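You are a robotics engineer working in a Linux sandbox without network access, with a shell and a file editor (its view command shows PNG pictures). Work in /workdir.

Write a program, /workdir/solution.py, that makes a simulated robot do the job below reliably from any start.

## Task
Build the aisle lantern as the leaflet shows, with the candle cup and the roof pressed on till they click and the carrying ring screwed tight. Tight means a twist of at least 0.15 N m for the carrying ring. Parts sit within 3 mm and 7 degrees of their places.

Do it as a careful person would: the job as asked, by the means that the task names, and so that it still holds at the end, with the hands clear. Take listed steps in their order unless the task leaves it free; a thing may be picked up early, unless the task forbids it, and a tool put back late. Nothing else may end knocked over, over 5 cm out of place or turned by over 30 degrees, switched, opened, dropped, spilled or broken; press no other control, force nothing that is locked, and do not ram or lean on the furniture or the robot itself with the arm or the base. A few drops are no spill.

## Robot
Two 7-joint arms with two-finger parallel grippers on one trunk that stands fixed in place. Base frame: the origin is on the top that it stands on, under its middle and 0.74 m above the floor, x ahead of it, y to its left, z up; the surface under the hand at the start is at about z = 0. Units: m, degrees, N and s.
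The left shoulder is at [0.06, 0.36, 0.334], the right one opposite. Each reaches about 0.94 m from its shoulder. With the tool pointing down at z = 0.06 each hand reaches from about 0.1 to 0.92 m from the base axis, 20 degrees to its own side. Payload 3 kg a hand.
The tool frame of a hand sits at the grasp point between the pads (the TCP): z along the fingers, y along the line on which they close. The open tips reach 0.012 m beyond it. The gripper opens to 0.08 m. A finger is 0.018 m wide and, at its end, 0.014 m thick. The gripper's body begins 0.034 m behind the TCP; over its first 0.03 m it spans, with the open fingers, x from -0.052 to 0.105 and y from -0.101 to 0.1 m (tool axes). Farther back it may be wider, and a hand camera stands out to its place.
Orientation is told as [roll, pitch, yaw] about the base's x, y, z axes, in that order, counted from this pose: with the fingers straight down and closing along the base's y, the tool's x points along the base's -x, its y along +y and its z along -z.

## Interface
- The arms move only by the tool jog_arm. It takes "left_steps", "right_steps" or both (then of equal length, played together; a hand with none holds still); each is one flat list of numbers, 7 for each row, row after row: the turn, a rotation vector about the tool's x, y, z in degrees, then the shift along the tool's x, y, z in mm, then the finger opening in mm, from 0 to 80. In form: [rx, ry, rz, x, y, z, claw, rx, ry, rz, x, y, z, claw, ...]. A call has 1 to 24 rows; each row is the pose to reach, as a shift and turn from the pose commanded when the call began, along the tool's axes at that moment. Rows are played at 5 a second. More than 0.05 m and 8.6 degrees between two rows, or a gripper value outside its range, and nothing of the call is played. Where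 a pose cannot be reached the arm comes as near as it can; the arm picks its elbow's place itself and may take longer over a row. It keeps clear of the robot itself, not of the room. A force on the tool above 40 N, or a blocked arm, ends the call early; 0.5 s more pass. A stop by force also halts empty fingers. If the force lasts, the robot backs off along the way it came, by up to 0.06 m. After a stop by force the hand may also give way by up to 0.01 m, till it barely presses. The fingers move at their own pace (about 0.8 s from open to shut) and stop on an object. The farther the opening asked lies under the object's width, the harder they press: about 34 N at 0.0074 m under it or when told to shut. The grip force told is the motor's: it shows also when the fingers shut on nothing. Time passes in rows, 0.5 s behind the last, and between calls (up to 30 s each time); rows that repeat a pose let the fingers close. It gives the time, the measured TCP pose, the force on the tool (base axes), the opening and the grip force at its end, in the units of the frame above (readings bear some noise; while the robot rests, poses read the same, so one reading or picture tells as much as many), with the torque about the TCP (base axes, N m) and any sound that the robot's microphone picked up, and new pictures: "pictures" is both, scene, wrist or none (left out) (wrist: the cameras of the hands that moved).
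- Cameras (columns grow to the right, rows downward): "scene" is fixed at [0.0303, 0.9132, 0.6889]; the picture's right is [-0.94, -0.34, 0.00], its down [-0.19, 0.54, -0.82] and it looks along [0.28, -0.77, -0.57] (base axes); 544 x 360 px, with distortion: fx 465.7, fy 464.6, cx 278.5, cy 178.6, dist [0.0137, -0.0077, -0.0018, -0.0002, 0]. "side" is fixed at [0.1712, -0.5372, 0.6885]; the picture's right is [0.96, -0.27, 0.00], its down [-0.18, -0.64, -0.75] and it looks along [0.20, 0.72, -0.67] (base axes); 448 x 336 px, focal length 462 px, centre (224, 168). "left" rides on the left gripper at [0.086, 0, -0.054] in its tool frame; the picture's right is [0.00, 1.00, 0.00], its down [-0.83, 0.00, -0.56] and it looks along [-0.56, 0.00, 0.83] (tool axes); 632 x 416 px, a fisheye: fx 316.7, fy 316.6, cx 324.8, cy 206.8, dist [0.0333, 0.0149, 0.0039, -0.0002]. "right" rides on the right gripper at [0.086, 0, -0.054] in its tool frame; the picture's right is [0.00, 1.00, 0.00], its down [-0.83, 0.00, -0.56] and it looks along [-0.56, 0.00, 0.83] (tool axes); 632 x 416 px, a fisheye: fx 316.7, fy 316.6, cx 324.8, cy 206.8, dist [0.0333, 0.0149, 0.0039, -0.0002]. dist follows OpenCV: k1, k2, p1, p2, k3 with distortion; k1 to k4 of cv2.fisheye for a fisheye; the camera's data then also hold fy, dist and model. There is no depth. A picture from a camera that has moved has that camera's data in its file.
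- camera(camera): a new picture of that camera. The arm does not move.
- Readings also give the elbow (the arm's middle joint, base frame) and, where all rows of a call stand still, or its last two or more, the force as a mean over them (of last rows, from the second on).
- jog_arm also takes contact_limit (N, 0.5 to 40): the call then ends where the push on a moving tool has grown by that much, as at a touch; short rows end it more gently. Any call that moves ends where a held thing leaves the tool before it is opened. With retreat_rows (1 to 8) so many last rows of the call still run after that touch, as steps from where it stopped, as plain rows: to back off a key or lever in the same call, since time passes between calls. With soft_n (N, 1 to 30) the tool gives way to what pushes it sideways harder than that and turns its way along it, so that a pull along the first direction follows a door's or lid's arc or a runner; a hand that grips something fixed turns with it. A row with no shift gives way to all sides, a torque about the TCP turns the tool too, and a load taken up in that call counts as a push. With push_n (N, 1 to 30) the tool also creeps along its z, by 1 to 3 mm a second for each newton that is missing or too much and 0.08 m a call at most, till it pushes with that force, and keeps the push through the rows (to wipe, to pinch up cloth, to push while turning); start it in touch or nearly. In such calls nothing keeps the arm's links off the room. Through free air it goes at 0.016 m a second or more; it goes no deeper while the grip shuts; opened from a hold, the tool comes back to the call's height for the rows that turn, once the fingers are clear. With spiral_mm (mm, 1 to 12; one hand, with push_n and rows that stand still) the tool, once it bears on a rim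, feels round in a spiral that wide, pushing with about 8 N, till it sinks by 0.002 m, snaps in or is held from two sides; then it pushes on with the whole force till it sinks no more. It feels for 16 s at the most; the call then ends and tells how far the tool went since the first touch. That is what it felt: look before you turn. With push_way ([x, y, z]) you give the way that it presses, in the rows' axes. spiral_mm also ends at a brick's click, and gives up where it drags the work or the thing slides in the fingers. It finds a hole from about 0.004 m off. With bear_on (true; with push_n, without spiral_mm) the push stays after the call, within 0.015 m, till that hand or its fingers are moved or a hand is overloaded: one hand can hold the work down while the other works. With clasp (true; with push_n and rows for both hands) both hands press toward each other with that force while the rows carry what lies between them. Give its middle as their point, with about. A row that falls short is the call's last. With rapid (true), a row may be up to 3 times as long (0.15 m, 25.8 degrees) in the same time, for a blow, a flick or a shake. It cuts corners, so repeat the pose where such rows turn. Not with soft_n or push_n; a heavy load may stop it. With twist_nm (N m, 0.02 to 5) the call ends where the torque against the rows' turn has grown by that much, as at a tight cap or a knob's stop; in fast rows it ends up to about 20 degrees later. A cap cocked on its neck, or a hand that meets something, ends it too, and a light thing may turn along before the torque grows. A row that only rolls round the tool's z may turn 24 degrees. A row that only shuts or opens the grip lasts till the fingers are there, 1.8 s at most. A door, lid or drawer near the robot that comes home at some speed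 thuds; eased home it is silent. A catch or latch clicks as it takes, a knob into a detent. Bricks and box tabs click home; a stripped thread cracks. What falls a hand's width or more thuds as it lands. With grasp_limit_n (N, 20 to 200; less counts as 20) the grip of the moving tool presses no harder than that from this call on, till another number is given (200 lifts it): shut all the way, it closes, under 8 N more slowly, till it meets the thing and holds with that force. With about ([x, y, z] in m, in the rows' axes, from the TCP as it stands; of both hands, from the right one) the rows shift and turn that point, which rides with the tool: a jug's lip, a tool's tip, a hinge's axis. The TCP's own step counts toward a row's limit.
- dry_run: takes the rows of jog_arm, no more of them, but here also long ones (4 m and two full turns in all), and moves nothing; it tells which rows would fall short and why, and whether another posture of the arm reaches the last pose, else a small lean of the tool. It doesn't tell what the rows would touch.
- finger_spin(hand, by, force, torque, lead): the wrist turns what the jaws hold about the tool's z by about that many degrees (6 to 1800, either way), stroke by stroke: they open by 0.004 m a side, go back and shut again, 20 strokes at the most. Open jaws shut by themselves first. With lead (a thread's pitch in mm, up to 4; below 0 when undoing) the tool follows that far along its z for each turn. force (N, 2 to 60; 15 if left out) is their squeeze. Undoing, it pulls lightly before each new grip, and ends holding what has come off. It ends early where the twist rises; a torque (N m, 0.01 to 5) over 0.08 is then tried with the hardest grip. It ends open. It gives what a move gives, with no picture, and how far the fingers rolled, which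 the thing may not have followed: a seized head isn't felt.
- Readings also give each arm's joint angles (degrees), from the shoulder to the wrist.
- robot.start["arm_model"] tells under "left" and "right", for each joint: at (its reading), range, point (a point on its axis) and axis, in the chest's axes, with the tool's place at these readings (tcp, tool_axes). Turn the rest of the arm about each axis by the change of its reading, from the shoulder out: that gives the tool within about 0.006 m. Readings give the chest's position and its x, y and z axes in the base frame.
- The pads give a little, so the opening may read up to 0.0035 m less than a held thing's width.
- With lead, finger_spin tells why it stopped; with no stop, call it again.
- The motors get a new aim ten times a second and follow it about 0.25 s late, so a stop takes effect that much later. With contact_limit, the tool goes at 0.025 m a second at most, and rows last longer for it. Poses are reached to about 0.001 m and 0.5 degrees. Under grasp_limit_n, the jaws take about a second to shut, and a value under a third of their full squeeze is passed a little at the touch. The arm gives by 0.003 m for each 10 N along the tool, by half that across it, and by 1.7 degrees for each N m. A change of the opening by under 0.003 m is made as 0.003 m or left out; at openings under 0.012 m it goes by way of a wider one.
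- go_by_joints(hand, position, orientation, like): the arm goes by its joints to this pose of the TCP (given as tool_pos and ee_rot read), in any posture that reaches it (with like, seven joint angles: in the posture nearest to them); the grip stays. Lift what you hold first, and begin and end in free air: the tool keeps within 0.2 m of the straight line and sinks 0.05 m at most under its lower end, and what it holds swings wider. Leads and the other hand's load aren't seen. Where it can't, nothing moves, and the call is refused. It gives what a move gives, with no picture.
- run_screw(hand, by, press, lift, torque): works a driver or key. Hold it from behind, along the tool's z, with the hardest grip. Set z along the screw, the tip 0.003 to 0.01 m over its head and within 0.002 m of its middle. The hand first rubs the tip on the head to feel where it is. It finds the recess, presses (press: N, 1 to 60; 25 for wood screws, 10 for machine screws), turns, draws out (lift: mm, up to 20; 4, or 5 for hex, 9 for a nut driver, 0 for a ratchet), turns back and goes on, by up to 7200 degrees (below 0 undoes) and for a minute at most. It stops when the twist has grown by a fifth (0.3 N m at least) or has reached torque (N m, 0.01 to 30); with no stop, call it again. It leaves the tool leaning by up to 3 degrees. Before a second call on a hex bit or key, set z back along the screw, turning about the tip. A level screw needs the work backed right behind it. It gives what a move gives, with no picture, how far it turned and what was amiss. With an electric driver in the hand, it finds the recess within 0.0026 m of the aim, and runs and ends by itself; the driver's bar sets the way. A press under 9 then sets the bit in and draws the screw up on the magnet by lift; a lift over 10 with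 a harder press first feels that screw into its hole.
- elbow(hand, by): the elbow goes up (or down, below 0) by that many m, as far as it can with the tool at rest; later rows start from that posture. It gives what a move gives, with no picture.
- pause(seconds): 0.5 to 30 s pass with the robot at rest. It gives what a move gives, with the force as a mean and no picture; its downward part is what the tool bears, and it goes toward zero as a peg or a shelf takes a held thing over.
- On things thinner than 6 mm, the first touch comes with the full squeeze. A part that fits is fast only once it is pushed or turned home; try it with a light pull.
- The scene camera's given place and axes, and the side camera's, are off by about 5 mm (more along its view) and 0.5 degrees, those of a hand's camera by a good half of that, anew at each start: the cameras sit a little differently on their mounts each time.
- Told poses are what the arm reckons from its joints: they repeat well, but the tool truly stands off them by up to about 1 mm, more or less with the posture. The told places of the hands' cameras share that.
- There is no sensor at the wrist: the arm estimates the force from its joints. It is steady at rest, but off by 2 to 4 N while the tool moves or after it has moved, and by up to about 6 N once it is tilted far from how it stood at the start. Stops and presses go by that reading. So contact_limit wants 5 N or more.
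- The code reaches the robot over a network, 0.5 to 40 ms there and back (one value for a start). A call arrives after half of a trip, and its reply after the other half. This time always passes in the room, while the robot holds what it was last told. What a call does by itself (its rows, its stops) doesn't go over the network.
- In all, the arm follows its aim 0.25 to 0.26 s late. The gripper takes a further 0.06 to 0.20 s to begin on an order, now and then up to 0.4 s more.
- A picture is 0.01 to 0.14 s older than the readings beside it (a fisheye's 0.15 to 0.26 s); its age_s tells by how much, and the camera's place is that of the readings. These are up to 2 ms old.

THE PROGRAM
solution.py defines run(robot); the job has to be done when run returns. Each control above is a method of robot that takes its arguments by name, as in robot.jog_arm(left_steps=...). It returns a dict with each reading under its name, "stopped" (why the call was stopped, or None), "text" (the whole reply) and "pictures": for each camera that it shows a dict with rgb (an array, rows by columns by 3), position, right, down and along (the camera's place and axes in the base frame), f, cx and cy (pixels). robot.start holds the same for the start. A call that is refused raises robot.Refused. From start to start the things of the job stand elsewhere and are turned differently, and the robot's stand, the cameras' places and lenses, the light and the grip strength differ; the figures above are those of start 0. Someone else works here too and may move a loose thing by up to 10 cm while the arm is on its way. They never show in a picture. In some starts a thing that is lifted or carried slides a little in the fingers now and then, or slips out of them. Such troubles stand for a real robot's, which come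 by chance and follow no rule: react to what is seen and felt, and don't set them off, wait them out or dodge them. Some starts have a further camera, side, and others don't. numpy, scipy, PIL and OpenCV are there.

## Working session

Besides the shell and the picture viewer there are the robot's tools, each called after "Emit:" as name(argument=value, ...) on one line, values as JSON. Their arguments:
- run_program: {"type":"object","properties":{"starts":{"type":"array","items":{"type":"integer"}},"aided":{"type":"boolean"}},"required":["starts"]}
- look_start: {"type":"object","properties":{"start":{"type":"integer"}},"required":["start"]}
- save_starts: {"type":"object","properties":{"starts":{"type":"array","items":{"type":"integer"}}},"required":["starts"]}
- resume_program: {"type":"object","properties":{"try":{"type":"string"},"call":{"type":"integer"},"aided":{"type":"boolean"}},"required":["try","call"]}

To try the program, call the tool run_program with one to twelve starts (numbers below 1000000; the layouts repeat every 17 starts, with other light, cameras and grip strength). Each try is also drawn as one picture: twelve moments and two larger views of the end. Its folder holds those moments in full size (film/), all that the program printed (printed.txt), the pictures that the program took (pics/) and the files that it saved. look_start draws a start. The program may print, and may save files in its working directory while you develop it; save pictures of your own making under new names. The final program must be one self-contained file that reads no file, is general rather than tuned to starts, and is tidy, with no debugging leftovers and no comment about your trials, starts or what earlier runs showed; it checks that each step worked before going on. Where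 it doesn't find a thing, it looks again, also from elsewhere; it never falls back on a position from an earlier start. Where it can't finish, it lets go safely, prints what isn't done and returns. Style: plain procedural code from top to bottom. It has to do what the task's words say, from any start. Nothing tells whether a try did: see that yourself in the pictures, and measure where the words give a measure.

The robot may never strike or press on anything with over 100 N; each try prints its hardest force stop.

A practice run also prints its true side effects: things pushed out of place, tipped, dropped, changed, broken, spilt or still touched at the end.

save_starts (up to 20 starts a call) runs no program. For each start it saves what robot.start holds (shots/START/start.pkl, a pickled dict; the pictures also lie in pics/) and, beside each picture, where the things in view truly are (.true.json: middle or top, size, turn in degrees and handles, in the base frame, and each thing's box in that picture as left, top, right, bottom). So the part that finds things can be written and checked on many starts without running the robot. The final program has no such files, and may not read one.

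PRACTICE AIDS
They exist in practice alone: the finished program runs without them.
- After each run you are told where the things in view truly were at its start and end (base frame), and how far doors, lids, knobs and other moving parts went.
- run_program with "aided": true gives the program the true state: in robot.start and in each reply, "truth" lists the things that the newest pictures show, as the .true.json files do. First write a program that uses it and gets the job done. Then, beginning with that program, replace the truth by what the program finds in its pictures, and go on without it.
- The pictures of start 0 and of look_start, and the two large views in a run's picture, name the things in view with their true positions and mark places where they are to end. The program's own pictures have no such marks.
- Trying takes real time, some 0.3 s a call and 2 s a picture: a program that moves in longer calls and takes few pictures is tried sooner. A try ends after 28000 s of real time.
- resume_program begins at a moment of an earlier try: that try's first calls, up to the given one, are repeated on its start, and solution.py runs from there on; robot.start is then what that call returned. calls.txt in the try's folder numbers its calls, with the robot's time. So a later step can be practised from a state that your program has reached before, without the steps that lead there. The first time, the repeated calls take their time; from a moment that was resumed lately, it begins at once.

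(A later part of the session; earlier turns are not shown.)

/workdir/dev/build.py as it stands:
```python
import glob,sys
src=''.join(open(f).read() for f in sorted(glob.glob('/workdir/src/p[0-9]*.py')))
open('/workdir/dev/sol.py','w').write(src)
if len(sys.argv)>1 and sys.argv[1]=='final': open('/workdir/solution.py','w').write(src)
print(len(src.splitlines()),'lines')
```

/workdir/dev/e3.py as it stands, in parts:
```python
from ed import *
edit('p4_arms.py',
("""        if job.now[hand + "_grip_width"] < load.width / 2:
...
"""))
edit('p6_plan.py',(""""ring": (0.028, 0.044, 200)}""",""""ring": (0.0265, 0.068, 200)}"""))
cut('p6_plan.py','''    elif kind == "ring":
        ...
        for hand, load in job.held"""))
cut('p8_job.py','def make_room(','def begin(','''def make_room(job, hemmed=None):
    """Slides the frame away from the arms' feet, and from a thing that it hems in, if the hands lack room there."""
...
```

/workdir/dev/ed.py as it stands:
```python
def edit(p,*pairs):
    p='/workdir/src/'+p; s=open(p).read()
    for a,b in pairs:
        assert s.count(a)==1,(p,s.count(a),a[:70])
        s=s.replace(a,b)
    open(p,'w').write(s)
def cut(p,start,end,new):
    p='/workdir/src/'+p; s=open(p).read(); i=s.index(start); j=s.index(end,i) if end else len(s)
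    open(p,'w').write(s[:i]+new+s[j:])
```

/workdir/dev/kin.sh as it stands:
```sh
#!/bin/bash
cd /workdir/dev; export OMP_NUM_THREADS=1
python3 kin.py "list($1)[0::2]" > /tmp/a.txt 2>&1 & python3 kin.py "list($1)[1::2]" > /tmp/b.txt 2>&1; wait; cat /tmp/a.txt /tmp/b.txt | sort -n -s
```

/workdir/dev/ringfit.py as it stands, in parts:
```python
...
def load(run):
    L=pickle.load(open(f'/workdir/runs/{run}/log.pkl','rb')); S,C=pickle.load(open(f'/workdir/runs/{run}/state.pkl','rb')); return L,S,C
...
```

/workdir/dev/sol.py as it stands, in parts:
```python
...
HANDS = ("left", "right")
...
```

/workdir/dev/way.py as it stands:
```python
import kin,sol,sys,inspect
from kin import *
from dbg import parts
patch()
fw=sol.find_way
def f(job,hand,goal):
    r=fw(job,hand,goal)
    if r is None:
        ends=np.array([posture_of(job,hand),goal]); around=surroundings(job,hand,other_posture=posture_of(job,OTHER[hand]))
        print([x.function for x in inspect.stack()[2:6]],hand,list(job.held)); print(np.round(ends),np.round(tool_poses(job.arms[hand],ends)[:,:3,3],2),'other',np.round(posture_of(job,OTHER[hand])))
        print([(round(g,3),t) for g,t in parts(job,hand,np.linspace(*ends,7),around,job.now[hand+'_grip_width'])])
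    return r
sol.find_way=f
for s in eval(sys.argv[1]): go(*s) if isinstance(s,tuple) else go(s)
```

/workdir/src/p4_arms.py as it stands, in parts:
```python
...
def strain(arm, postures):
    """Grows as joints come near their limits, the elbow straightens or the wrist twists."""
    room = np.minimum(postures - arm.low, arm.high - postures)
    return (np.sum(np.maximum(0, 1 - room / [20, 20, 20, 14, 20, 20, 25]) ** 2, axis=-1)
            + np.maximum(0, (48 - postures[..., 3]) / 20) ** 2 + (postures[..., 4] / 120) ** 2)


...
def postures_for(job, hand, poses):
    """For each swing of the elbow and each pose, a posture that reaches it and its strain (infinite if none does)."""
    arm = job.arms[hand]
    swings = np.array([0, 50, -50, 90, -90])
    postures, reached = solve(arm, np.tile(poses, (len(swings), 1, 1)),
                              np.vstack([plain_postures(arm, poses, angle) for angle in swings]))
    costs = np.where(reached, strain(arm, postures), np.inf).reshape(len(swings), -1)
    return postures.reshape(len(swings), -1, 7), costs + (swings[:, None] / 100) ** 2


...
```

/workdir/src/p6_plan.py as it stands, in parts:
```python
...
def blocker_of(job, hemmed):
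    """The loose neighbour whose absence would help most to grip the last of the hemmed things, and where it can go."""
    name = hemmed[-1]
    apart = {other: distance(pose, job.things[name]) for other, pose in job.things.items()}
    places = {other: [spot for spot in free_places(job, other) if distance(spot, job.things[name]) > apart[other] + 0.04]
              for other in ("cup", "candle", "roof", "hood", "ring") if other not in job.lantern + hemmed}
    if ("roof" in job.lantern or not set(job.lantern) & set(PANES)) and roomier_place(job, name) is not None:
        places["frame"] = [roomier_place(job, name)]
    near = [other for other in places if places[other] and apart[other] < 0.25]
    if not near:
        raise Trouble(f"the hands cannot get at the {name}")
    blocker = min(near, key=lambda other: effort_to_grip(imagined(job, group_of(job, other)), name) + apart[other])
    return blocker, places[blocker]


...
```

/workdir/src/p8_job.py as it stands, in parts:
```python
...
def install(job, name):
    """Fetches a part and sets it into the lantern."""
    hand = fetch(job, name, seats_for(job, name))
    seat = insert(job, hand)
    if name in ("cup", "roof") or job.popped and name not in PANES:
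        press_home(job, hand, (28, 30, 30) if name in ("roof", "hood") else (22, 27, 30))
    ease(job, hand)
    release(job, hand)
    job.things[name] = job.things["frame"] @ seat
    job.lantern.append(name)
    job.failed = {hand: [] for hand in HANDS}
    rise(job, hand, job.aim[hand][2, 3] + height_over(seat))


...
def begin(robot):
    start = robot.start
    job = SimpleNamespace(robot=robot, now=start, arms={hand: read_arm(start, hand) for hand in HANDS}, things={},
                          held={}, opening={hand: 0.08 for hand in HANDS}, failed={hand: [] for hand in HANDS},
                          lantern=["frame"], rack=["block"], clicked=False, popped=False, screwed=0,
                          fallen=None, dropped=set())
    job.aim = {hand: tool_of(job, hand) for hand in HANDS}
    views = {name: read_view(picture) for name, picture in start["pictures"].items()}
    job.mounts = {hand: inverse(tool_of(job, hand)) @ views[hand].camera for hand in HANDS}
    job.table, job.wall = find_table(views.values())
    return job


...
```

```bash
cd /workdir/dev; export OMP_NUM_THREADS=1; python3 - <<'E'
from ed import *
edit('p4_arms.py',('swings = np.array([0, 50, -50, 90, -90])','swings = np.array([0, 50, -50] + [90, -90] * job.cramped)'))
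edit('p6_plan.py',('''    if not near:
        raise''','''    if not near:
        job.cramped = True
        raise'''))
edit('p8_job.py',('''    job.failed = {hand: [] for hand in HANDS}
    rise''','''    job.failed, job.cramped = {hand: [] for hand in HANDS}, False
    rise'''),('fallen=None, dropped=set())','cramped=False, fallen=None, dropped=set())'))
E
python3 build.py; ./kin.sh "range(17)"
```

```text
1962 lines
0  fr:r-0.1/-0 cu:r0.5/-0 ca:r1.9/-0 pa:r0.9/-0 pa:r0.9/-0 pa:r0.9/-0 pa:r1.4/15 ro:l1.2/30 > ro:r0.1/-0 ho:r0.2/-0 ri:l2.4/-18 > ri:r0.1/-0 (48s)
1  cu:r0.5/-0 ca:r0.6/-0 pa:r0.9/-0 pa:r0.9/-0 pa:l1.0/-0 pa:l0.2/-0 ro:r0.8/-0 ho:l0.5/-0 ri:l1.5/15 > ri:r0.1/-0 (31s)
2  cu:r0.5/-0 ca:r1.5/-0 fr:l0.1/-0 pa:l0.9/-0 pa:l0.9/-0 pa:l0.9/-0 pa:l0.2/-0 ro:r0.3/-0 ho:l1.6/30 ri:r2.2/-18 > ri:r0.1/-0 (38s)
3  cu:r1.5/-18 > cu:l0.6/-0 ca:l0.8/-0 pa:l0.9/-0 pa:l0.9/-0 pa:l0.9/-0 pa:l0.5/-0 ro:l0.6/-0 ho:l0.3/-0 ri:r3.1/42 > ri:r0.1/-0 (25s)
4  FAIL no clear way for the left arm (36s)
5  cu:l4.2/62 > cu:r0.6/-0 ca:r2.8/-18 > ca:r0.8/-0 pa:r0.9/-0 pa:r0.9/-0 pa:r0.9/-0 pa:r0.2/-0 ro:l0.7/15 > ro:r0.1/-0 ho:r1.1/15 ri:l0.4/-0 (43s)
6  fr:r0.2/-0 cu:r0.7/-0 ca:l2.5/52 > ca:r0.7/-0 pa:r0.9/-0 pa:r1.0/-0 pa:r1.7/15 pa:l2.4/15 ro:l0.8/15 > ro:r0.8/-0 ho:r1.2/15 ri:l2.2/30 > ri:l0.0/-0 (41s)
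7  cu:r0.5/-0 ca:l1.2/-0 pa:l0.9/-0 pa:l0.9/-0 pa:r1.0/-0 pa:r0.2/-0 ro:r0.4/-0 ho:r0.3/-0 ri:r0.3/-0 (9s)
8  cu:r1.0/-0 ca:r0.7/-0 pa:r0.9/-0 pa:r0.9/-0 pa:r0.9/-0 pa:r0.3/-0 ro:r0.0/-0 ho:l0.4/-0 ri:r1.1/-18 > ri:r0.1/-0 (18s)
9  cu:r1.7/-18 > cu:r0.5/-0 ca:r1.0/-0 pa:r0.9/-0 pa:r0.9/-0 pa:l1.0/-0 pa:l0.2/-0 ro:l1.6/30 > ro:l0.1/-0 ho:r0.4/-0 ri:r0.3/-0 (22s)
10  fr:r-0.2/-0 cu:r0.5/-0 ca:r1.1/15 > ca:r0.7/-0 pa:r0.9/-0 pa:r0.9/-0 pa:r1.1/-0 pa:r0.6/-0 ro:l0.2/-0 > ro:r0.7/-0 ho:r0.8/15 ri:l2.3/15 > ri:l0.2/-0 (35s)
11  fr:r-0.2/-0 cu:r0.6/-0 ca:r0.6/-0 pa:r0.9/-0 pa:r0.9/-0 pa:r0.9/-0 pa:r0.2/-0 ro:r0.1/-0 ho:r0.3/-0 ri:l3.0/-30 > ri:l0.1/-0 (38s)
12  cu:r1.6/-18 > cu:r0.5/-0 ca:r1.0/-0 pa:r0.9/-0 pa:r0.9/-0 pa:l1.0/-0 pa:r1.1/15 ro:r0.1/-0 ho:l1.3/-0 ri:r0.9/15 > ri:r0.0/-0 (33s)
13  fr:r-0.1/-0 cu:r0.6/-0 ca:l0.9/15 > ca:r0.7/-0 pa:r0.9/-0 pa:r0.9/-0 pa:r0.9/-0 pa:r0.9/15 ro:l1.9/42 > ro:r0.1/-0 ho:r1.0/15 ri:l0.3/-0 (23s)
14  cu:r1.0/-0 ca:r0.7/-0 pa:r0.9/-0 pa:r0.9/-0 pa:l1.1/-0 pa:l2.0/15 ro:l0.4/-0 ho:r0.4/-0 ri:r2.6/-18 > ri:r0.1/-0 (34s)
15  cu:r0.7/-0 ca:r1.7/-18 > ca:r0.7/-0 pa:r0.9/-0 pa:r0.9/-0 pa:r0.9/-0 pa:r0.5/-0 ro:l1.6/30 > ro:l0.9/-0 ho:r0.8/-0 ri:r0.3/-0 (24s)
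16  fr:r-0.2/-0 cu:r1.2/15 > cu:r0.5/-0 ca:r0.7/-0 pa:r1.0/-0 pa:r1.9/-0 pa:l2.2/-0 pa:l1.8/15 ro:l0.2/-0 > ro:r0.1/-0 ho:r0.6/-0 ri:l3.0/30 > ri:r0.1/-0 (52s)
```

```bash
cd /workdir/dev; export OMP_NUM_THREADS=1; python3 way.py "[4]" 2>&1 | sed 's/np.float64//g' | cut -c1-600
```

```text
['travel', 'close_in', 'take', 't'] left []
[[ 17.  -2.   5. 111.   0.  71.  22.]
 [  7.  65. 104. 167. -59. 120.  13.]] [[0.57 0.15 0.4 ]
 [0.07 0.18 0.18]] other [  0. -15.   0.  45.   0. 150.  11.]
[((0.131), 'box6 [0.62 0.1  0.26 0.  ]'), ((0.073), 'box5 [0.62 0.1  0.26 0.  ]'), ((0.009), 'box0 [0.31 0.04 0.14 0.  ]'), ((0.0), 'box0 [0.19 0.11 0.14 0.  ]'), ((-0.017), 'link5 [-0.01  0.    0.31  0.03]'), ((-0.02), 'link6 [-0.01  0.    0.26  0.03]'), ((0.019), 'box0 [0.06 0.36 0.2  0.08]')]
4  FAIL no clear way for the left arm (47s)
```

```bash
cd /workdir/dev; python3 - <<'E'
import glob,pickle,numpy as np
Q={'left':[],'right':[]}
for d in sorted(glob.glob('/workdir/runs/02[2-7]*')):
    try: S,C=pickle.load(open(d+'/state.pkl','rb'))
    except Exception: continue
    for tag,n,k,r in C:
        if n=='go_by_joints': Q[k['hand']].append(r[k['hand']+'_joint angles']+k['like'])
for h in Q:
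    q=np.array(Q[h]); print(h,len(q),np.histogram(q[:,3],[150,155,160,163,165,166.5,168,175])[0]); t=np.abs(np.sin(np.radians(q[:,1]))*np.sin(np.radians(q[:,2])))
    print(np.histogram(t,[0,.2,.4,.5,.6,.7,.8,1])[0]); print(np.unique(np.round(q[q[:,3]>164.5][:,:7]/5)*5,axis=0)[:12])
E
```

```text
left 1871 [496 132  34  42  75   4  13]
[1756   46   29   13   21    5    1]
[[-145.   25.  115.  165.   60.   30.   40.]
 [-145.   25.  115.  165.   60.   35.   40.]
 [-145.   45.  120.  170.  -55.   50. -155.]
 [-145.   45.  120.  170.  -50.   50. -155.]
 [-140.   25.  110.  165.   55.   35.   40.]
 [-140.   25.  110.  165.   55.   35.   45.]
 [-140.   25.  110.  165.   55.   40.   40.]
 [-140.   30.  115.  165.    5.   35.  -65.]
 [-140.   30.  115.  165.    5.   40.  -60.]
 [ -50.  -35.   45.  165.   35.   45.  -25.]
 [ -40.   90.  105.  165.  -60.  105. -170.]
 [ -35.  -10.   -0.  165.    5.   90.    5.]]
right 2105 [129  38   6   4   1   1   0]
[2074   21    9    1    0    0    0]
[[  20.  -15.   10.  165.   30.   50.   35.]
 [  25.  -15.   -0.  165.   -0.   30.  -35.]
 [  35.  -15.    5.  165.   -5.   45.  -15.]
 [  50.  -15.    5.  165. -120.    5.  -55.]]
```

```bash
cd /workdir/dev; export OMP_NUM_THREADS=1; python3 - <<'E'
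from ed import *
edit('p4_arms.py',('''    """Grows as joints come near their limits, the elbow straightens or the wrist twists."""''','''    """Grows as joints come near their limits, the elbow straightens or swings aside, or the wrist twists."""'''),
('''            + np.maximum(0, (48 - postures[..., 3]) / 20) ** 2 + (postures[..., 4] / 120) ** 2)''','''            + np.maximum(0, (48 - postures[..., 3]) / 20) ** 2 + (postures[..., 4] / 120) ** 2
            + np.prod(np.sin(np.radians(postures[..., 1:3])), axis=-1) ** 2)'''),
('costs + (swings[:, None] / 100) ** 2','costs + np.abs(swings)[:, None] / 200'))
E
python3 build.py; ./kin.sh "range(17)"
```

```text
1963 lines
0  fr:r-0.1/-0 cu:r0.5/-0 ca:r1.9/-0 pa:r0.9/-0 pa:r0.9/-0 pa:r0.9/-0 pa:r1.5/15 ro:l1.2/15 > ro:r0.1/-0 ho:r0.2/-0 ri:l2.4/-18 > ri:r0.1/-0 (50s)
1  cu:r0.5/-0 ca:r0.6/-0 pa:r0.9/-0 pa:r0.9/-0 pa:l1.0/-0 pa:l0.2/-0 ro:r0.8/-0 ho:l0.5/-0 ri:l1.5/15 > ri:r0.1/-0 (36s)
2  cu:r0.5/-0 ca:r1.5/-0 fr:l0.1/-0 pa:l0.9/-0 pa:l0.9/-0 pa:l0.9/-0 pa:l0.2/-0 ro:r0.3/-0 ho:l1.7/30 ri:r2.3/-18 > ri:r0.1/-0 (45s)
3  cu:r1.6/-18 > cu:l0.6/-0 ca:l0.8/-0 pa:l0.9/-0 pa:l0.9/-0 pa:l0.9/-0 pa:l0.5/-0 ro:l0.6/-0 ho:l0.3/-0 ri:r3.1/42 > ri:r0.1/-0 (29s)
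4  fr:l-0.1/-0 cu:r3.2/42 > cu:r0.6/-0 ca:r1.2/-0 pa:r0.9/-0 pa:r0.9/-0 pa:r0.9/-0 pa:r0.2/-0 ro:r0.0/-0 ho:l0.3/-0 ri:l2.6/-18 > ri:l0.1/-0 (68s)
5  cu:l4.2/62 > cu:r0.6/-0 ca:r3.2/-18 > ca:r0.8/-0 pa:r0.9/-0 pa:r0.9/-0 pa:r0.9/-0 pa:r0.2/-0 ro:l0.8/15 > ro:r0.1/-0 ho:r1.1/15 ri:l0.5/-0 (50s)
6  fr:r0.2/-0 cu:r0.7/-0 ca:l2.5/52 > ca:r0.7/-0 pa:r0.9/-0 pa:r1.0/-0 pa:r1.7/15 pa:l3.0/30 ro:l0.6/15 > ro:r0.8/-0 ho:r1.2/15 ri:l2.2/30 > ri:l0.0/-0 (54s)
7  cu:r0.5/-0 ca:l1.2/-0 pa:l0.9/-0 pa:l0.9/-0 pa:r1.0/-0 pa:r0.2/-0 ro:r0.5/-0 ho:r0.3/-0 ri:r0.3/-0 (14s)
8  cu:r1.1/-0 ca:r0.7/-0 pa:r0.9/-0 pa:r0.9/-0 pa:r0.9/-0 pa:r0.3/-0 ro:r0.0/-0 ho:l0.4/-0 ri:r1.1/-18 > ri:r0.1/-0 (20s)
9  cu:r1.8/-18 > cu:r0.5/-0 ca:r1.0/-0 pa:r0.9/-0 pa:r0.9/-0 pa:r1.0/-0 pa:l0.3/-0 ro:l1.7/30 > ro:r0.1/-0 ho:r0.3/-0 ri:r0.3/-0 (27s)
10  fr:r-0.2/-0 cu:r0.5/-0 ca:r1.2/15 > ca:r0.7/-0 pa:r0.9/-0 pa:r0.9/-0 pa:r1.1/-0 pa:r0.6/-0 ro:l0.2/-0 > ro:r0.7/-0 ho:r0.8/15 ri:l2.4/15 > ri:l0.1/-0 (43s)
11  fr:r-0.2/-0 cu:r0.6/-0 ca:r0.6/-0 pa:r0.9/-0 pa:r0.9/-0 pa:r0.9/-0 pa:r0.2/-0 ro:r0.1/-0 ho:r0.3/-0 ri:l3.1/-30 > ri:l0.1/-0 (46s)
12  cu:r1.6/-18 > cu:r0.5/-0 ca:r1.0/-0 pa:r0.9/-0 pa:r0.9/-0 pa:l1.0/-0 pa:r1.1/15 ro:r0.1/-0 ho:l1.4/-0 ri:r1.0/15 > ri:r0.0/-0 (40s)
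13  fr:r-0.1/-0 cu:r0.6/-0 ca:l0.9/15 > ca:r0.7/-0 pa:r0.9/-0 pa:r0.9/-0 pa:r0.9/-0 pa:r0.9/15 ro:l1.9/42 > ro:r0.1/-0 ho:r1.0/15 ri:l0.3/-0 (24s)
14  cu:r1.0/-0 ca:r0.7/-0 pa:r0.9/-0 pa:r0.9/-0 pa:l1.1/-0 pa:l2.0/15 ro:l0.4/-0 ho:r0.4/-0 ri:r2.7/-18 > ri:r0.1/-0 (33s)
15  cu:r0.7/-0 ca:r1.7/-18 > ca:r0.7/-0 pa:r0.9/-0 pa:r0.9/-0 pa:r0.9/-0 pa:r0.5/-0 ro:l1.6/30 > ro:r0.1/-0 ho:r0.6/-0 ri:r0.3/-0 (27s)
16  fr:r-0.2/-0 cu:r1.2/15 > cu:r0.5/-0 ca:r0.7/-0 pa:r1.0/-0 pa:r1.9/-0 pa:l2.3/15 pa:l2.0/15 ro:l0.2/-0 > ro:r0.1/-0 ho:r0.6/-0 ri:l3.1/30 > ri:r0.1/-0 (59s)
```

```bash
cd /workdir/dev; export OMP_NUM_THREADS=1; rm -f /tmp/snap*.pkl; cp sol.py kin.py truth.py glide.py /tmp/k2; (cd /tmp/k2; for p in 0 1; do nohup nice python3 glide.py "[(s,n,k) for s in range($p,17,2) for n in ('hood','ring','frame') for k in range(6)]" > g$p.txt 2>&1 & done); cat truth.py; python3 - <<'E'
import pickle
L=pickle.load(open('/workdir/runs/026_start52/log.pkl','rb'))
for t in L[-1][2]['truth']+L[-2][2]['truth']:
    if 'pane' in t['name'] and (t.get('tilt',0)>5 or 'block' in t['name']): print(t)
E
cat t_pane.py | head -20
```

```text
import json,glob,pickle,numpy as np
import sol
from sol import *
NAMES={'lantern frame':'frame','votive candle':'candle','lantern pane':'pane','chimney hood':'hood','candle cup':'cup','lantern roof':'roof','carrying ring':'ring','leaflet':'leaflet','pane block':'block'}
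def true_pose(t):
    k=NAMES[t['name']]; c=t['centre']
    if k=='ring' and t['tilt']>20:
        R=turn('z',t['yaw'])@turn('x',t['tilt'])
        return shift(*c)@R@shift(z=-0.0275)
    return shift(c[0],c[1],c[2]-t['size'][2]/2 if k!='leaflet' else 0)@turn('z',t['yaw'])
def true_things(ts):
    out={}; n=0
    for t in ts:
        if t['name'] not in NAMES: continue
        k=NAMES[t['name']]
        if k=='pane': n+=1; k=f'pane {n}'
        out[k]=true_pose(t)
    return out
def layout(s):
    best={}; panes=[]
    for f in sorted(glob.glob(f'/workdir/shots/{s%17}/pics/*.true.json')):
        for t in json.load(open(f))['things']:
            if t['name']=='lantern pane':
                if not any(p['centre']==t['centre'] for p in panes): panes.append(t)
            else: best[t['name']]=t
    return true_things(list(best.values())+panes)
def fake_job(s):
    st=pickle.load(open(f'/workdir/shots/{s}/start.pkl','rb'))
    job=SimpleNamespace(robot=None,now=st,arms={h:read_arm(st,h) for h in HANDS},things=layout(s),held={},opening={h:0.08 for h in HANDS},wall=np.array([1,0,0,0.75]))
    job.lantern=['frame']; job.failed={h:[] for h in HANDS}; job.rack=['block']+PANES
    return job
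{'name': 'lantern pane', 'centre': [0.396, -0.275, 0.027], 'size': [0.097, 0.003, 0.123], 'yaw': 5.0, 'tilt': 115, 'foot_top_z': [0.0, 0.054]}
{'name': 'pane block', 'centre': [0.386, -0.166, 0.016], 'size': [0.192, 0.08, 0.032], 'yaw': -85.0, 'tilt': 0, 'foot_top_z': [0.0, 0.032]}
{'name': 'lantern pane', 'centre': [0.396, -0.275, 0.027], 'size': [0.097, 0.003, 0.123], 'yaw': 5.0, 'tilt': 115, 'foot_top_z': [0.0, 0.054]}
{'name': 'pane block', 'centre': [0.386, -0.166, 0.016], 'size': [0.192, 0.08, 0.032], 'yaw': -85.0, 'tilt': 0, 'foot_top_z': [0.0, 0.032]}
from ringfit import *
def views_at(run,idx):
    L,S,C=load(run); st=pickle.load(open(f'/workdir/shots/{int(run.split("start")[1])%17}/start.pkl','rb'))
    vs=[]
    for i in idx:
        job,v=view_of(L,S,i); v.maps=colour_maps(v,table_behind(v,job.table,v.blockers)); vs.append(v)
    job.arms={h:read_arm(st,h) for h in HANDS}; job.dropped=set()
    return job,vs,L
if __name__=='__main__':
  for run,idx,name in (('025_start37',range(22,26),'pane 2'),('025_start44',range(20,24),'pane 1'),('025_start48',range(14,18),'pane 1'),('025_start43',range(26,30),'pane 4'),('025_start36',range(31,35),'pane 1'),('025_start45',range(36,40),'pane 2')):
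    job,views,L=views_at(run,idx)
    if name in job.rack: job.rack.remove(name)
    b=job.things['block']; print(run,locate(job,views,'block'),np.round(difference(b,job.things['block']),4))
    for slot in vacant(job,'block',SLOTS):
        print('  ',np.round((inverse(job.things['block'])@slot)[0,3],3),[ (lambda r:(round(r[0],2),round(difference(slot@t,r[1])[0]*1000,1)))(sight_pane(job,views,name,slot@t)) for t in (np.eye(4), shift(z=0.021) @ turn("x", 27), shift(z=0.021) @ turn("x", -27))])
    print('   grooves',[round(sight_pane(job,views,name,g)[0],2) for g in vacant(job,'frame',GROOVES)])
    print('   others',[round(sight_pane(job,views,p,job.things[p])[0],2) for p in job.rack[1:]+job.lantern[1:]])
```

```bash
cd /workdir; ls; grep FAIL /tmp/k2/g0.txt /tmp/k2/g1.txt; tail -n 3 /tmp/k2/g0.txt /tmp/k2/g1.txt; wc -l src/*.py; ps aux | grep python | head
```

```text
dev
pics
runs
shots
solution.py
src
src_bak_0300
src_bak_2300
start0
view
==> /tmp/k2/g0.txt <==

==> /tmp/k2/g1.txt <==
   88 src/p1_basics.py
  166 src/p2_shapes.py
  299 src/p3_vision.py
  354 src/p4_arms.py
  266 src/p5_world.py
  239 src/p6_plan.py
  194 src/p7_hands.py
  357 src/p8_job.py
 1963 total
agent     9285  0.0  0.0   4320  2676 ?        S    04:30   0:00 grep python
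```

```bash
cd /workdir; cat src/p1*.py src/p2*.py
```

```text
"""Builds the aisle lantern: cup, candle, four panes, roof, hood and carrying ring.

Lengths are in metres and angles in degrees unless a name says otherwise. A pose is a 4x4 matrix.
"""
import itertools
import re
from contextlib import suppress
from types import SimpleNamespace

import cv2
import numpy as np
from scipy import ndimage
from scipy.optimize import least_squares
from scipy.sparse.csgraph import dijkstra
from scipy.spatial import ConvexHull, cKDTree
from scipy.spatial.distance import cdist
from scipy.spatial.transform import Rotation

HANDS = ("left", "right")
OTHER = {"left": "right", "right": "left"}


class Trouble(Exception):
    """A step did not work out."""


class NoWay(Trouble):
    """An arm cannot get to a posture."""


# ---------------------------------------------------------------- poses


def shift(x=0.0, y=0.0, z=0.0):
    pose = np.eye(4)
    pose[:3, 3] = x, y, z
    return pose


def turn(axes, angles):
    pose = np.eye(4)
    pose[:3, :3] = Rotation.from_euler(axes, angles, degrees=True).as_matrix()
    return pose


def inverse(pose):
    return np.linalg.inv(pose)


def carried(pose, points):
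    return points @ pose[:3, :3].T + pose[:3, 3]


def nudged(pose, step):
    """The pose shifted and turned (radians) along its own axes."""
    change = shift(*step[:3])
    change[:3, :3] = Rotation.from_rotvec(step[3:]).as_matrix()
    return pose @ change


def difference(pose, other):
    """The step with which nudged() takes one pose to the other."""
    change = inverse(pose) @ other
    return np.r_[change[:3, 3], Rotation.from_matrix(change[:3, :3]).as_rotvec()]


def distance(pose, other):
    return np.linalg.norm(pose[:3, 3] - other[:3, 3])


def heading(vector):
    return np.degrees(np.arctan2(vector[1], vector[0]))


def lean(pose):
    """The angle between a pose's z and the vertical."""
    return np.degrees(np.arccos(np.clip(pose[2, 2], -1, 1)))


def lies(pose):
    return lean(pose) > 20


def unit(vectors):
    return vectors / (np.linalg.norm(vectors, axis=-1, keepdims=True) + 1e-15)


DOWN = turn("y", 180)


# ---------------------------------------------------------------- shapes of the things
# A shape is a set of surfaces, each a grid of corners: rows follow a profile from the bottom up,
# columns go round it. Every thing has its origin in the middle of its foot.


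def lathe(profile, sides=36):
    """The surface that a profile of (radius, height) in mm sweeps round z."""
    angles = np.arange(sides) * 2 * np.pi / sides
    return np.array([[(radius * np.cos(a), radius * np.sin(a), z) for a in angles] for radius, z in profile]) / 1000


def stack(levels, x=0, y=0):
    """The surface through rectangles of (half length, half width, height) round (x, y), all in mm."""
    return np.array([[(x + u * length, y + v * width, z) for u, v in ((1, 1), (-1, 1), (-1, -1), (1, -1))]
                     for length, width, z in levels]) / 1000


def squares(levels, x=0, y=0):
    return stack([(half, half, z) for half, z in levels], x, y)


def torus(radius, tube, height):
    angles = np.radians(np.arange(-180, 181, 30))
    profile = np.column_stack([radius + tube * np.cos(angles), tube * np.sin(angles)])
    return carried(shift(z=height / 1000) @ turn("x", 90), lathe(profile, 32))


def post(inner, outer, floor, levels):
    """A corner post with a groove in each of two sides; levels are (outer wall of the grooves, height)."""
    rows = [[(x, y, z) for x, y in ((outer, outer), (inner, outer), (inner, wall), (floor, wall), (floor, floor),
                                    (wall, floor), (wall, inner), (outer, inner))] for wall, z in levels]
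    return np.array(rows + [[(outer - 1, outer - 1, levels[-1][1])] * 8]) / 1000


def copies(angles, *grids):
    return [carried(turn("z", angle), grid) for angle in angles for grid in grids]


def edge_samples(starts, ends, normals, other_normals, spacing):
    """Rows of place, direction and the normals of both faces, spread along edges."""
    lengths = np.linalg.norm(ends - starts, axis=1)
    real = (lengths > 1e-5) & (np.sum(normals * other_normals, axis=1) < 0.9999)
    counts = np.where(real, np.maximum(1, np.round(lengths / spacing)), 0).astype(int)
    index = np.repeat(np.arange(len(counts)), counts)
    part = (np.arange(len(index)) - (np.cumsum(counts) - counts)[index] + 0.5) / counts[index]
    along = (ends - starts)[index]
    return np.hstack([starts[index] + part[:, None] * along, unit(along), normals[index], other_normals[index]])


def face_samples(quads, normals, spacing):
    """Rows of place and normal, spread over faces."""
    rows = []
    for (a, b, c, d), normal in zip(quads, normals):
        counts = [int(np.linalg.norm(side) / spacing) + 1 for side in ((b - a + c - d) / 2, d - a)]
        u, v = (w.reshape(-1, 1) for w in np.meshgrid(*[(np.arange(n) + 0.5) / n for n in counts]))
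        places = (1 - v) * (a + u * (b - a)) + v * (d + u * (c - d))
        rows.append(np.hstack([places, np.tile(normal, (len(places), 1))]))
    return np.vstack(rows)


def shape(colour, *grids, spacing=0.002):
    """Samples of the edges and faces of some surfaces, and a thinned shell of points for collision checks."""
    edges, all_quads, all_normals = [], [], []
    for grid in grids:
        beside = np.roll(grid, -1, axis=1)
        quads = np.stack([grid[:-1], beside[:-1], beside[1:], grid[1:]], axis=2)
        normals = unit(np.cross(quads[:, :, 2] - quads[:, :, 0], quads[:, :, 3] - quads[:, :, 1]))
        for group in ((grid[1:-1], beside[1:-1], normals[:-1], normals[1:]),
                      (grid[:-1], grid[1:], np.roll(normals, 1, axis=1), normals)):
            edges.append(edge_samples(*(a.reshape(-1, 3) for a in group), spacing))
        all_quads.append(quads.reshape(-1, 4, 3))
        all_normals.append(normals.reshape(-1, 3))
    edges, quads, normals = np.vstack(edges), np.vstack(all_quads), np.vstack(all_normals)
    faces = face_samples(quads, normals, 4 * spacing)
    points = np.vstack([edges[:, :3], faces[:, :3]])
    return SimpleNamespace(colour=colour, grids=grids, quads=quads, normals=normals, edges=edges,
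                           outline=hull_edges(quads.reshape(-1, 3), spacing), faces=thinned(faces, 3 * spacing),
                           shell=thinned(points, 3 * spacing), low=points.min(axis=0), high=points.max(axis=0))


def hull_edges(corners, spacing):
    """Edge samples of the convex hull in random order, the sharp edges taken most often."""
    hull = ConvexHull(corners)
    normals = hull.equations[:, :3]
    edges = np.vstack([edge_samples(corners[hull.simplices[:, k - 1]], corners[hull.simplices[:, k - 2]], normals,
                                    normals[hull.neighbors[:, k]], spacing) for k in range(3)])
    bends = np.arccos(np.sum(edges[:, 6:9] * edges[:, 9:], axis=1))
    return np.random.default_rng(0).choice(edges, 600, p=bends / bends.sum())


def thinned(rows, spacing):
    """One of the rows from each cube of that size, in random order."""
    index = np.unique(np.floor(rows[:, :3] / spacing), axis=0, return_index=True)[1]
    return rows[np.random.default_rng(0).permutation(index)]


def hand_shape(width):
    """The fingers and the gripper's body, a little larger than they are, in the tool frame."""
    finger = np.vstack([stack([(length, (outer - inner) / 2, z)], y=width * 500 + (outer + inner) / 2)
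                        for length, inner, outer, z in ((13, 12, 36, -40), (12, 14, 30, -22), (10, 7, 17, -7.5),
                                                        (10, -0.5, 17, -7), (10, -0.5, 15.5, 11), (0, 7, 7, 11))])
    return shape("grey", *copies((0, 180), finger), stack([(25, 104, -70), (25, 104, -32), (0, 0, -32)]), spacing=0.01)


def finger_marks(width):
    """The edges of the finger pads that the hand's camera sees sharply, as a shape without faces."""
    lines = np.array([[(9, 1.5, 9.4), (9, 7.5, 9.4)], [(9, 9.3, -5), (9, 9.3, 7.5)], [(9, 14.3, -5), (9, 14.3, 7.5)],
                      [(-8, 7.8, -6.2), (7, 7.8, -6.2)], [(-7.3, 1.5, -6.2), (-7.3, 7, -6.2)]]) / 1000
    lines = np.vstack([(lines + [0, width / 2, 0]) * [1, side, 1] for side in (1, -1)])
    normals = [np.tile(normal, (len(lines), 1)) for normal in ((1.0, 0, 0), (0, 0, -1.0))]
    return SimpleNamespace(edges=edge_samples(lines[:, 0], lines[:, 1], *normals, 0.0005), quads=np.zeros((0, 4, 3)))


QUARTERS = (0, 90, 180, 270)
SHAPES = {
    "leaflet": shape("white", stack([(210, 96.5, 0), (210, 1, 265), (0, 0, 265)]), spacing=0.004),
    "frame": shape("white", squares([(0, 0), (67.2, 0), (67.2, 8.4), (61.8, 8.4), (61.8, 18), (0, 18)]),
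                   lathe([(5.4, 18), (5.4, 25), (0, 25)], 16),
                   *copies(QUARTERS, post(45, 59.1, 49.05, [(54, 18), (54, 137.7), (56, 142)]),
                           squares([(2.55, 18), (2.55, 137.7), (1.9, 142), (0, 142)], 47.4, 47.4))),
    "roof": shape("white", squares([(0, 0), (63.25, 0), (63.25, 11.2), (17.8, 49.7), (17.8, 68), (0, 68)]),
                  lathe([(3.9, 68), (3.9, 91.2), (0, 91.2)], 16)),
    "block": shape("yellow", stack([(0, 0, 0), (96, 40, 0), (96, 40, 31.7), (0, 0, 31.7)])),
    "hood": shape("yellow", lathe([(4.5, 0), (27.15, 0), (27.15, 9), (15.8, 12.1), (4.5, 12.1), (4.5, 0)])),
    "cup": shape("yellow", lathe([(0, 0), (19.05, 0), (19.05, 3), (6.65, 15.8), (6.65, 20), (22.25, 29), (22.25, 47.5),
                                  (18.3, 47.5), (18.3, 33), (0, 33)])),
    "ring": shape("yellow", lathe([(0, 10), (4.8, 10), (4.8, 0), (14, 0), (14, 11.2), (4.5, 21), (0, 21)]),
                  torus(15.1, 2.85, 36.6)),
    "candle": shape("pink", lathe([(0, 0), (18, 0), (18, 49.2), (0, 49.2)])),
    "pane": shape("yellow", carried(shift(z=0.0615) @ turn("x", 90), stack(
        [(41.5, 54.5, -1.5), (48.5, 61.5, -1.5), (48.5, 61.5, 1.5), (41.5, 54.5, 1.5), (41.5, 54.5, -1.5)]))),
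}
# After how many degrees round the vertical a thing on the table looks the same again; the others are round.
PERIODS = {"leaflet": 180, "frame": 90, "roof": 90, "block": 180, "pane": 180, "ring": 360}
# Where the panes stand in their block, and where in the frame.
SLOTS = [shift(x, 0, 0.008) @ turn("z", 90) for x in (-0.072, -0.024, 0.024, 0.072)]
GROOVES = [turn("z", angle) @ shift(0, 0.0518, 0.018) for angle in QUARTERS]


def kind_of(name):
    return name.split()[0]


def shape_of(name):
    return SHAPES[kind_of(name)]


def joined(members):
    """One shape from pairs of name and pose, in the colour of the first."""
    return shape(shape_of(members[0][0]).colour,
                 *(carried(pose, grid) for name, pose in members for grid in shape_of(name).grids))


def ring_lying(roll):
    """The pose in which the ring rests on its nut and its loop, rolled that far round its own axis."""
    nut, loop = (grid.reshape(-1, 3) for grid in SHAPES["ring"].grids)
    poses = [turn("zx", (roll, tilt)) for tilt in np.arange(75, 115, 0.5)]
    pose = min(poses, key=lambda pose: abs(carried(pose, nut)[:, 2].min() - carried(pose, loop)[:, 2].min()))
    return shift(z=-carried(pose, nut)[:, 2].min()) @ pose


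RING_RESTS = [ring_lying(roll) for roll in (0, 30, -30, 60, -60, 90)]
# How far a thing that has tipped over may lean: lying on its side, or propped on something.
TIPPED = {"candle": (90, 60, 35), "cup": (80,)}
```

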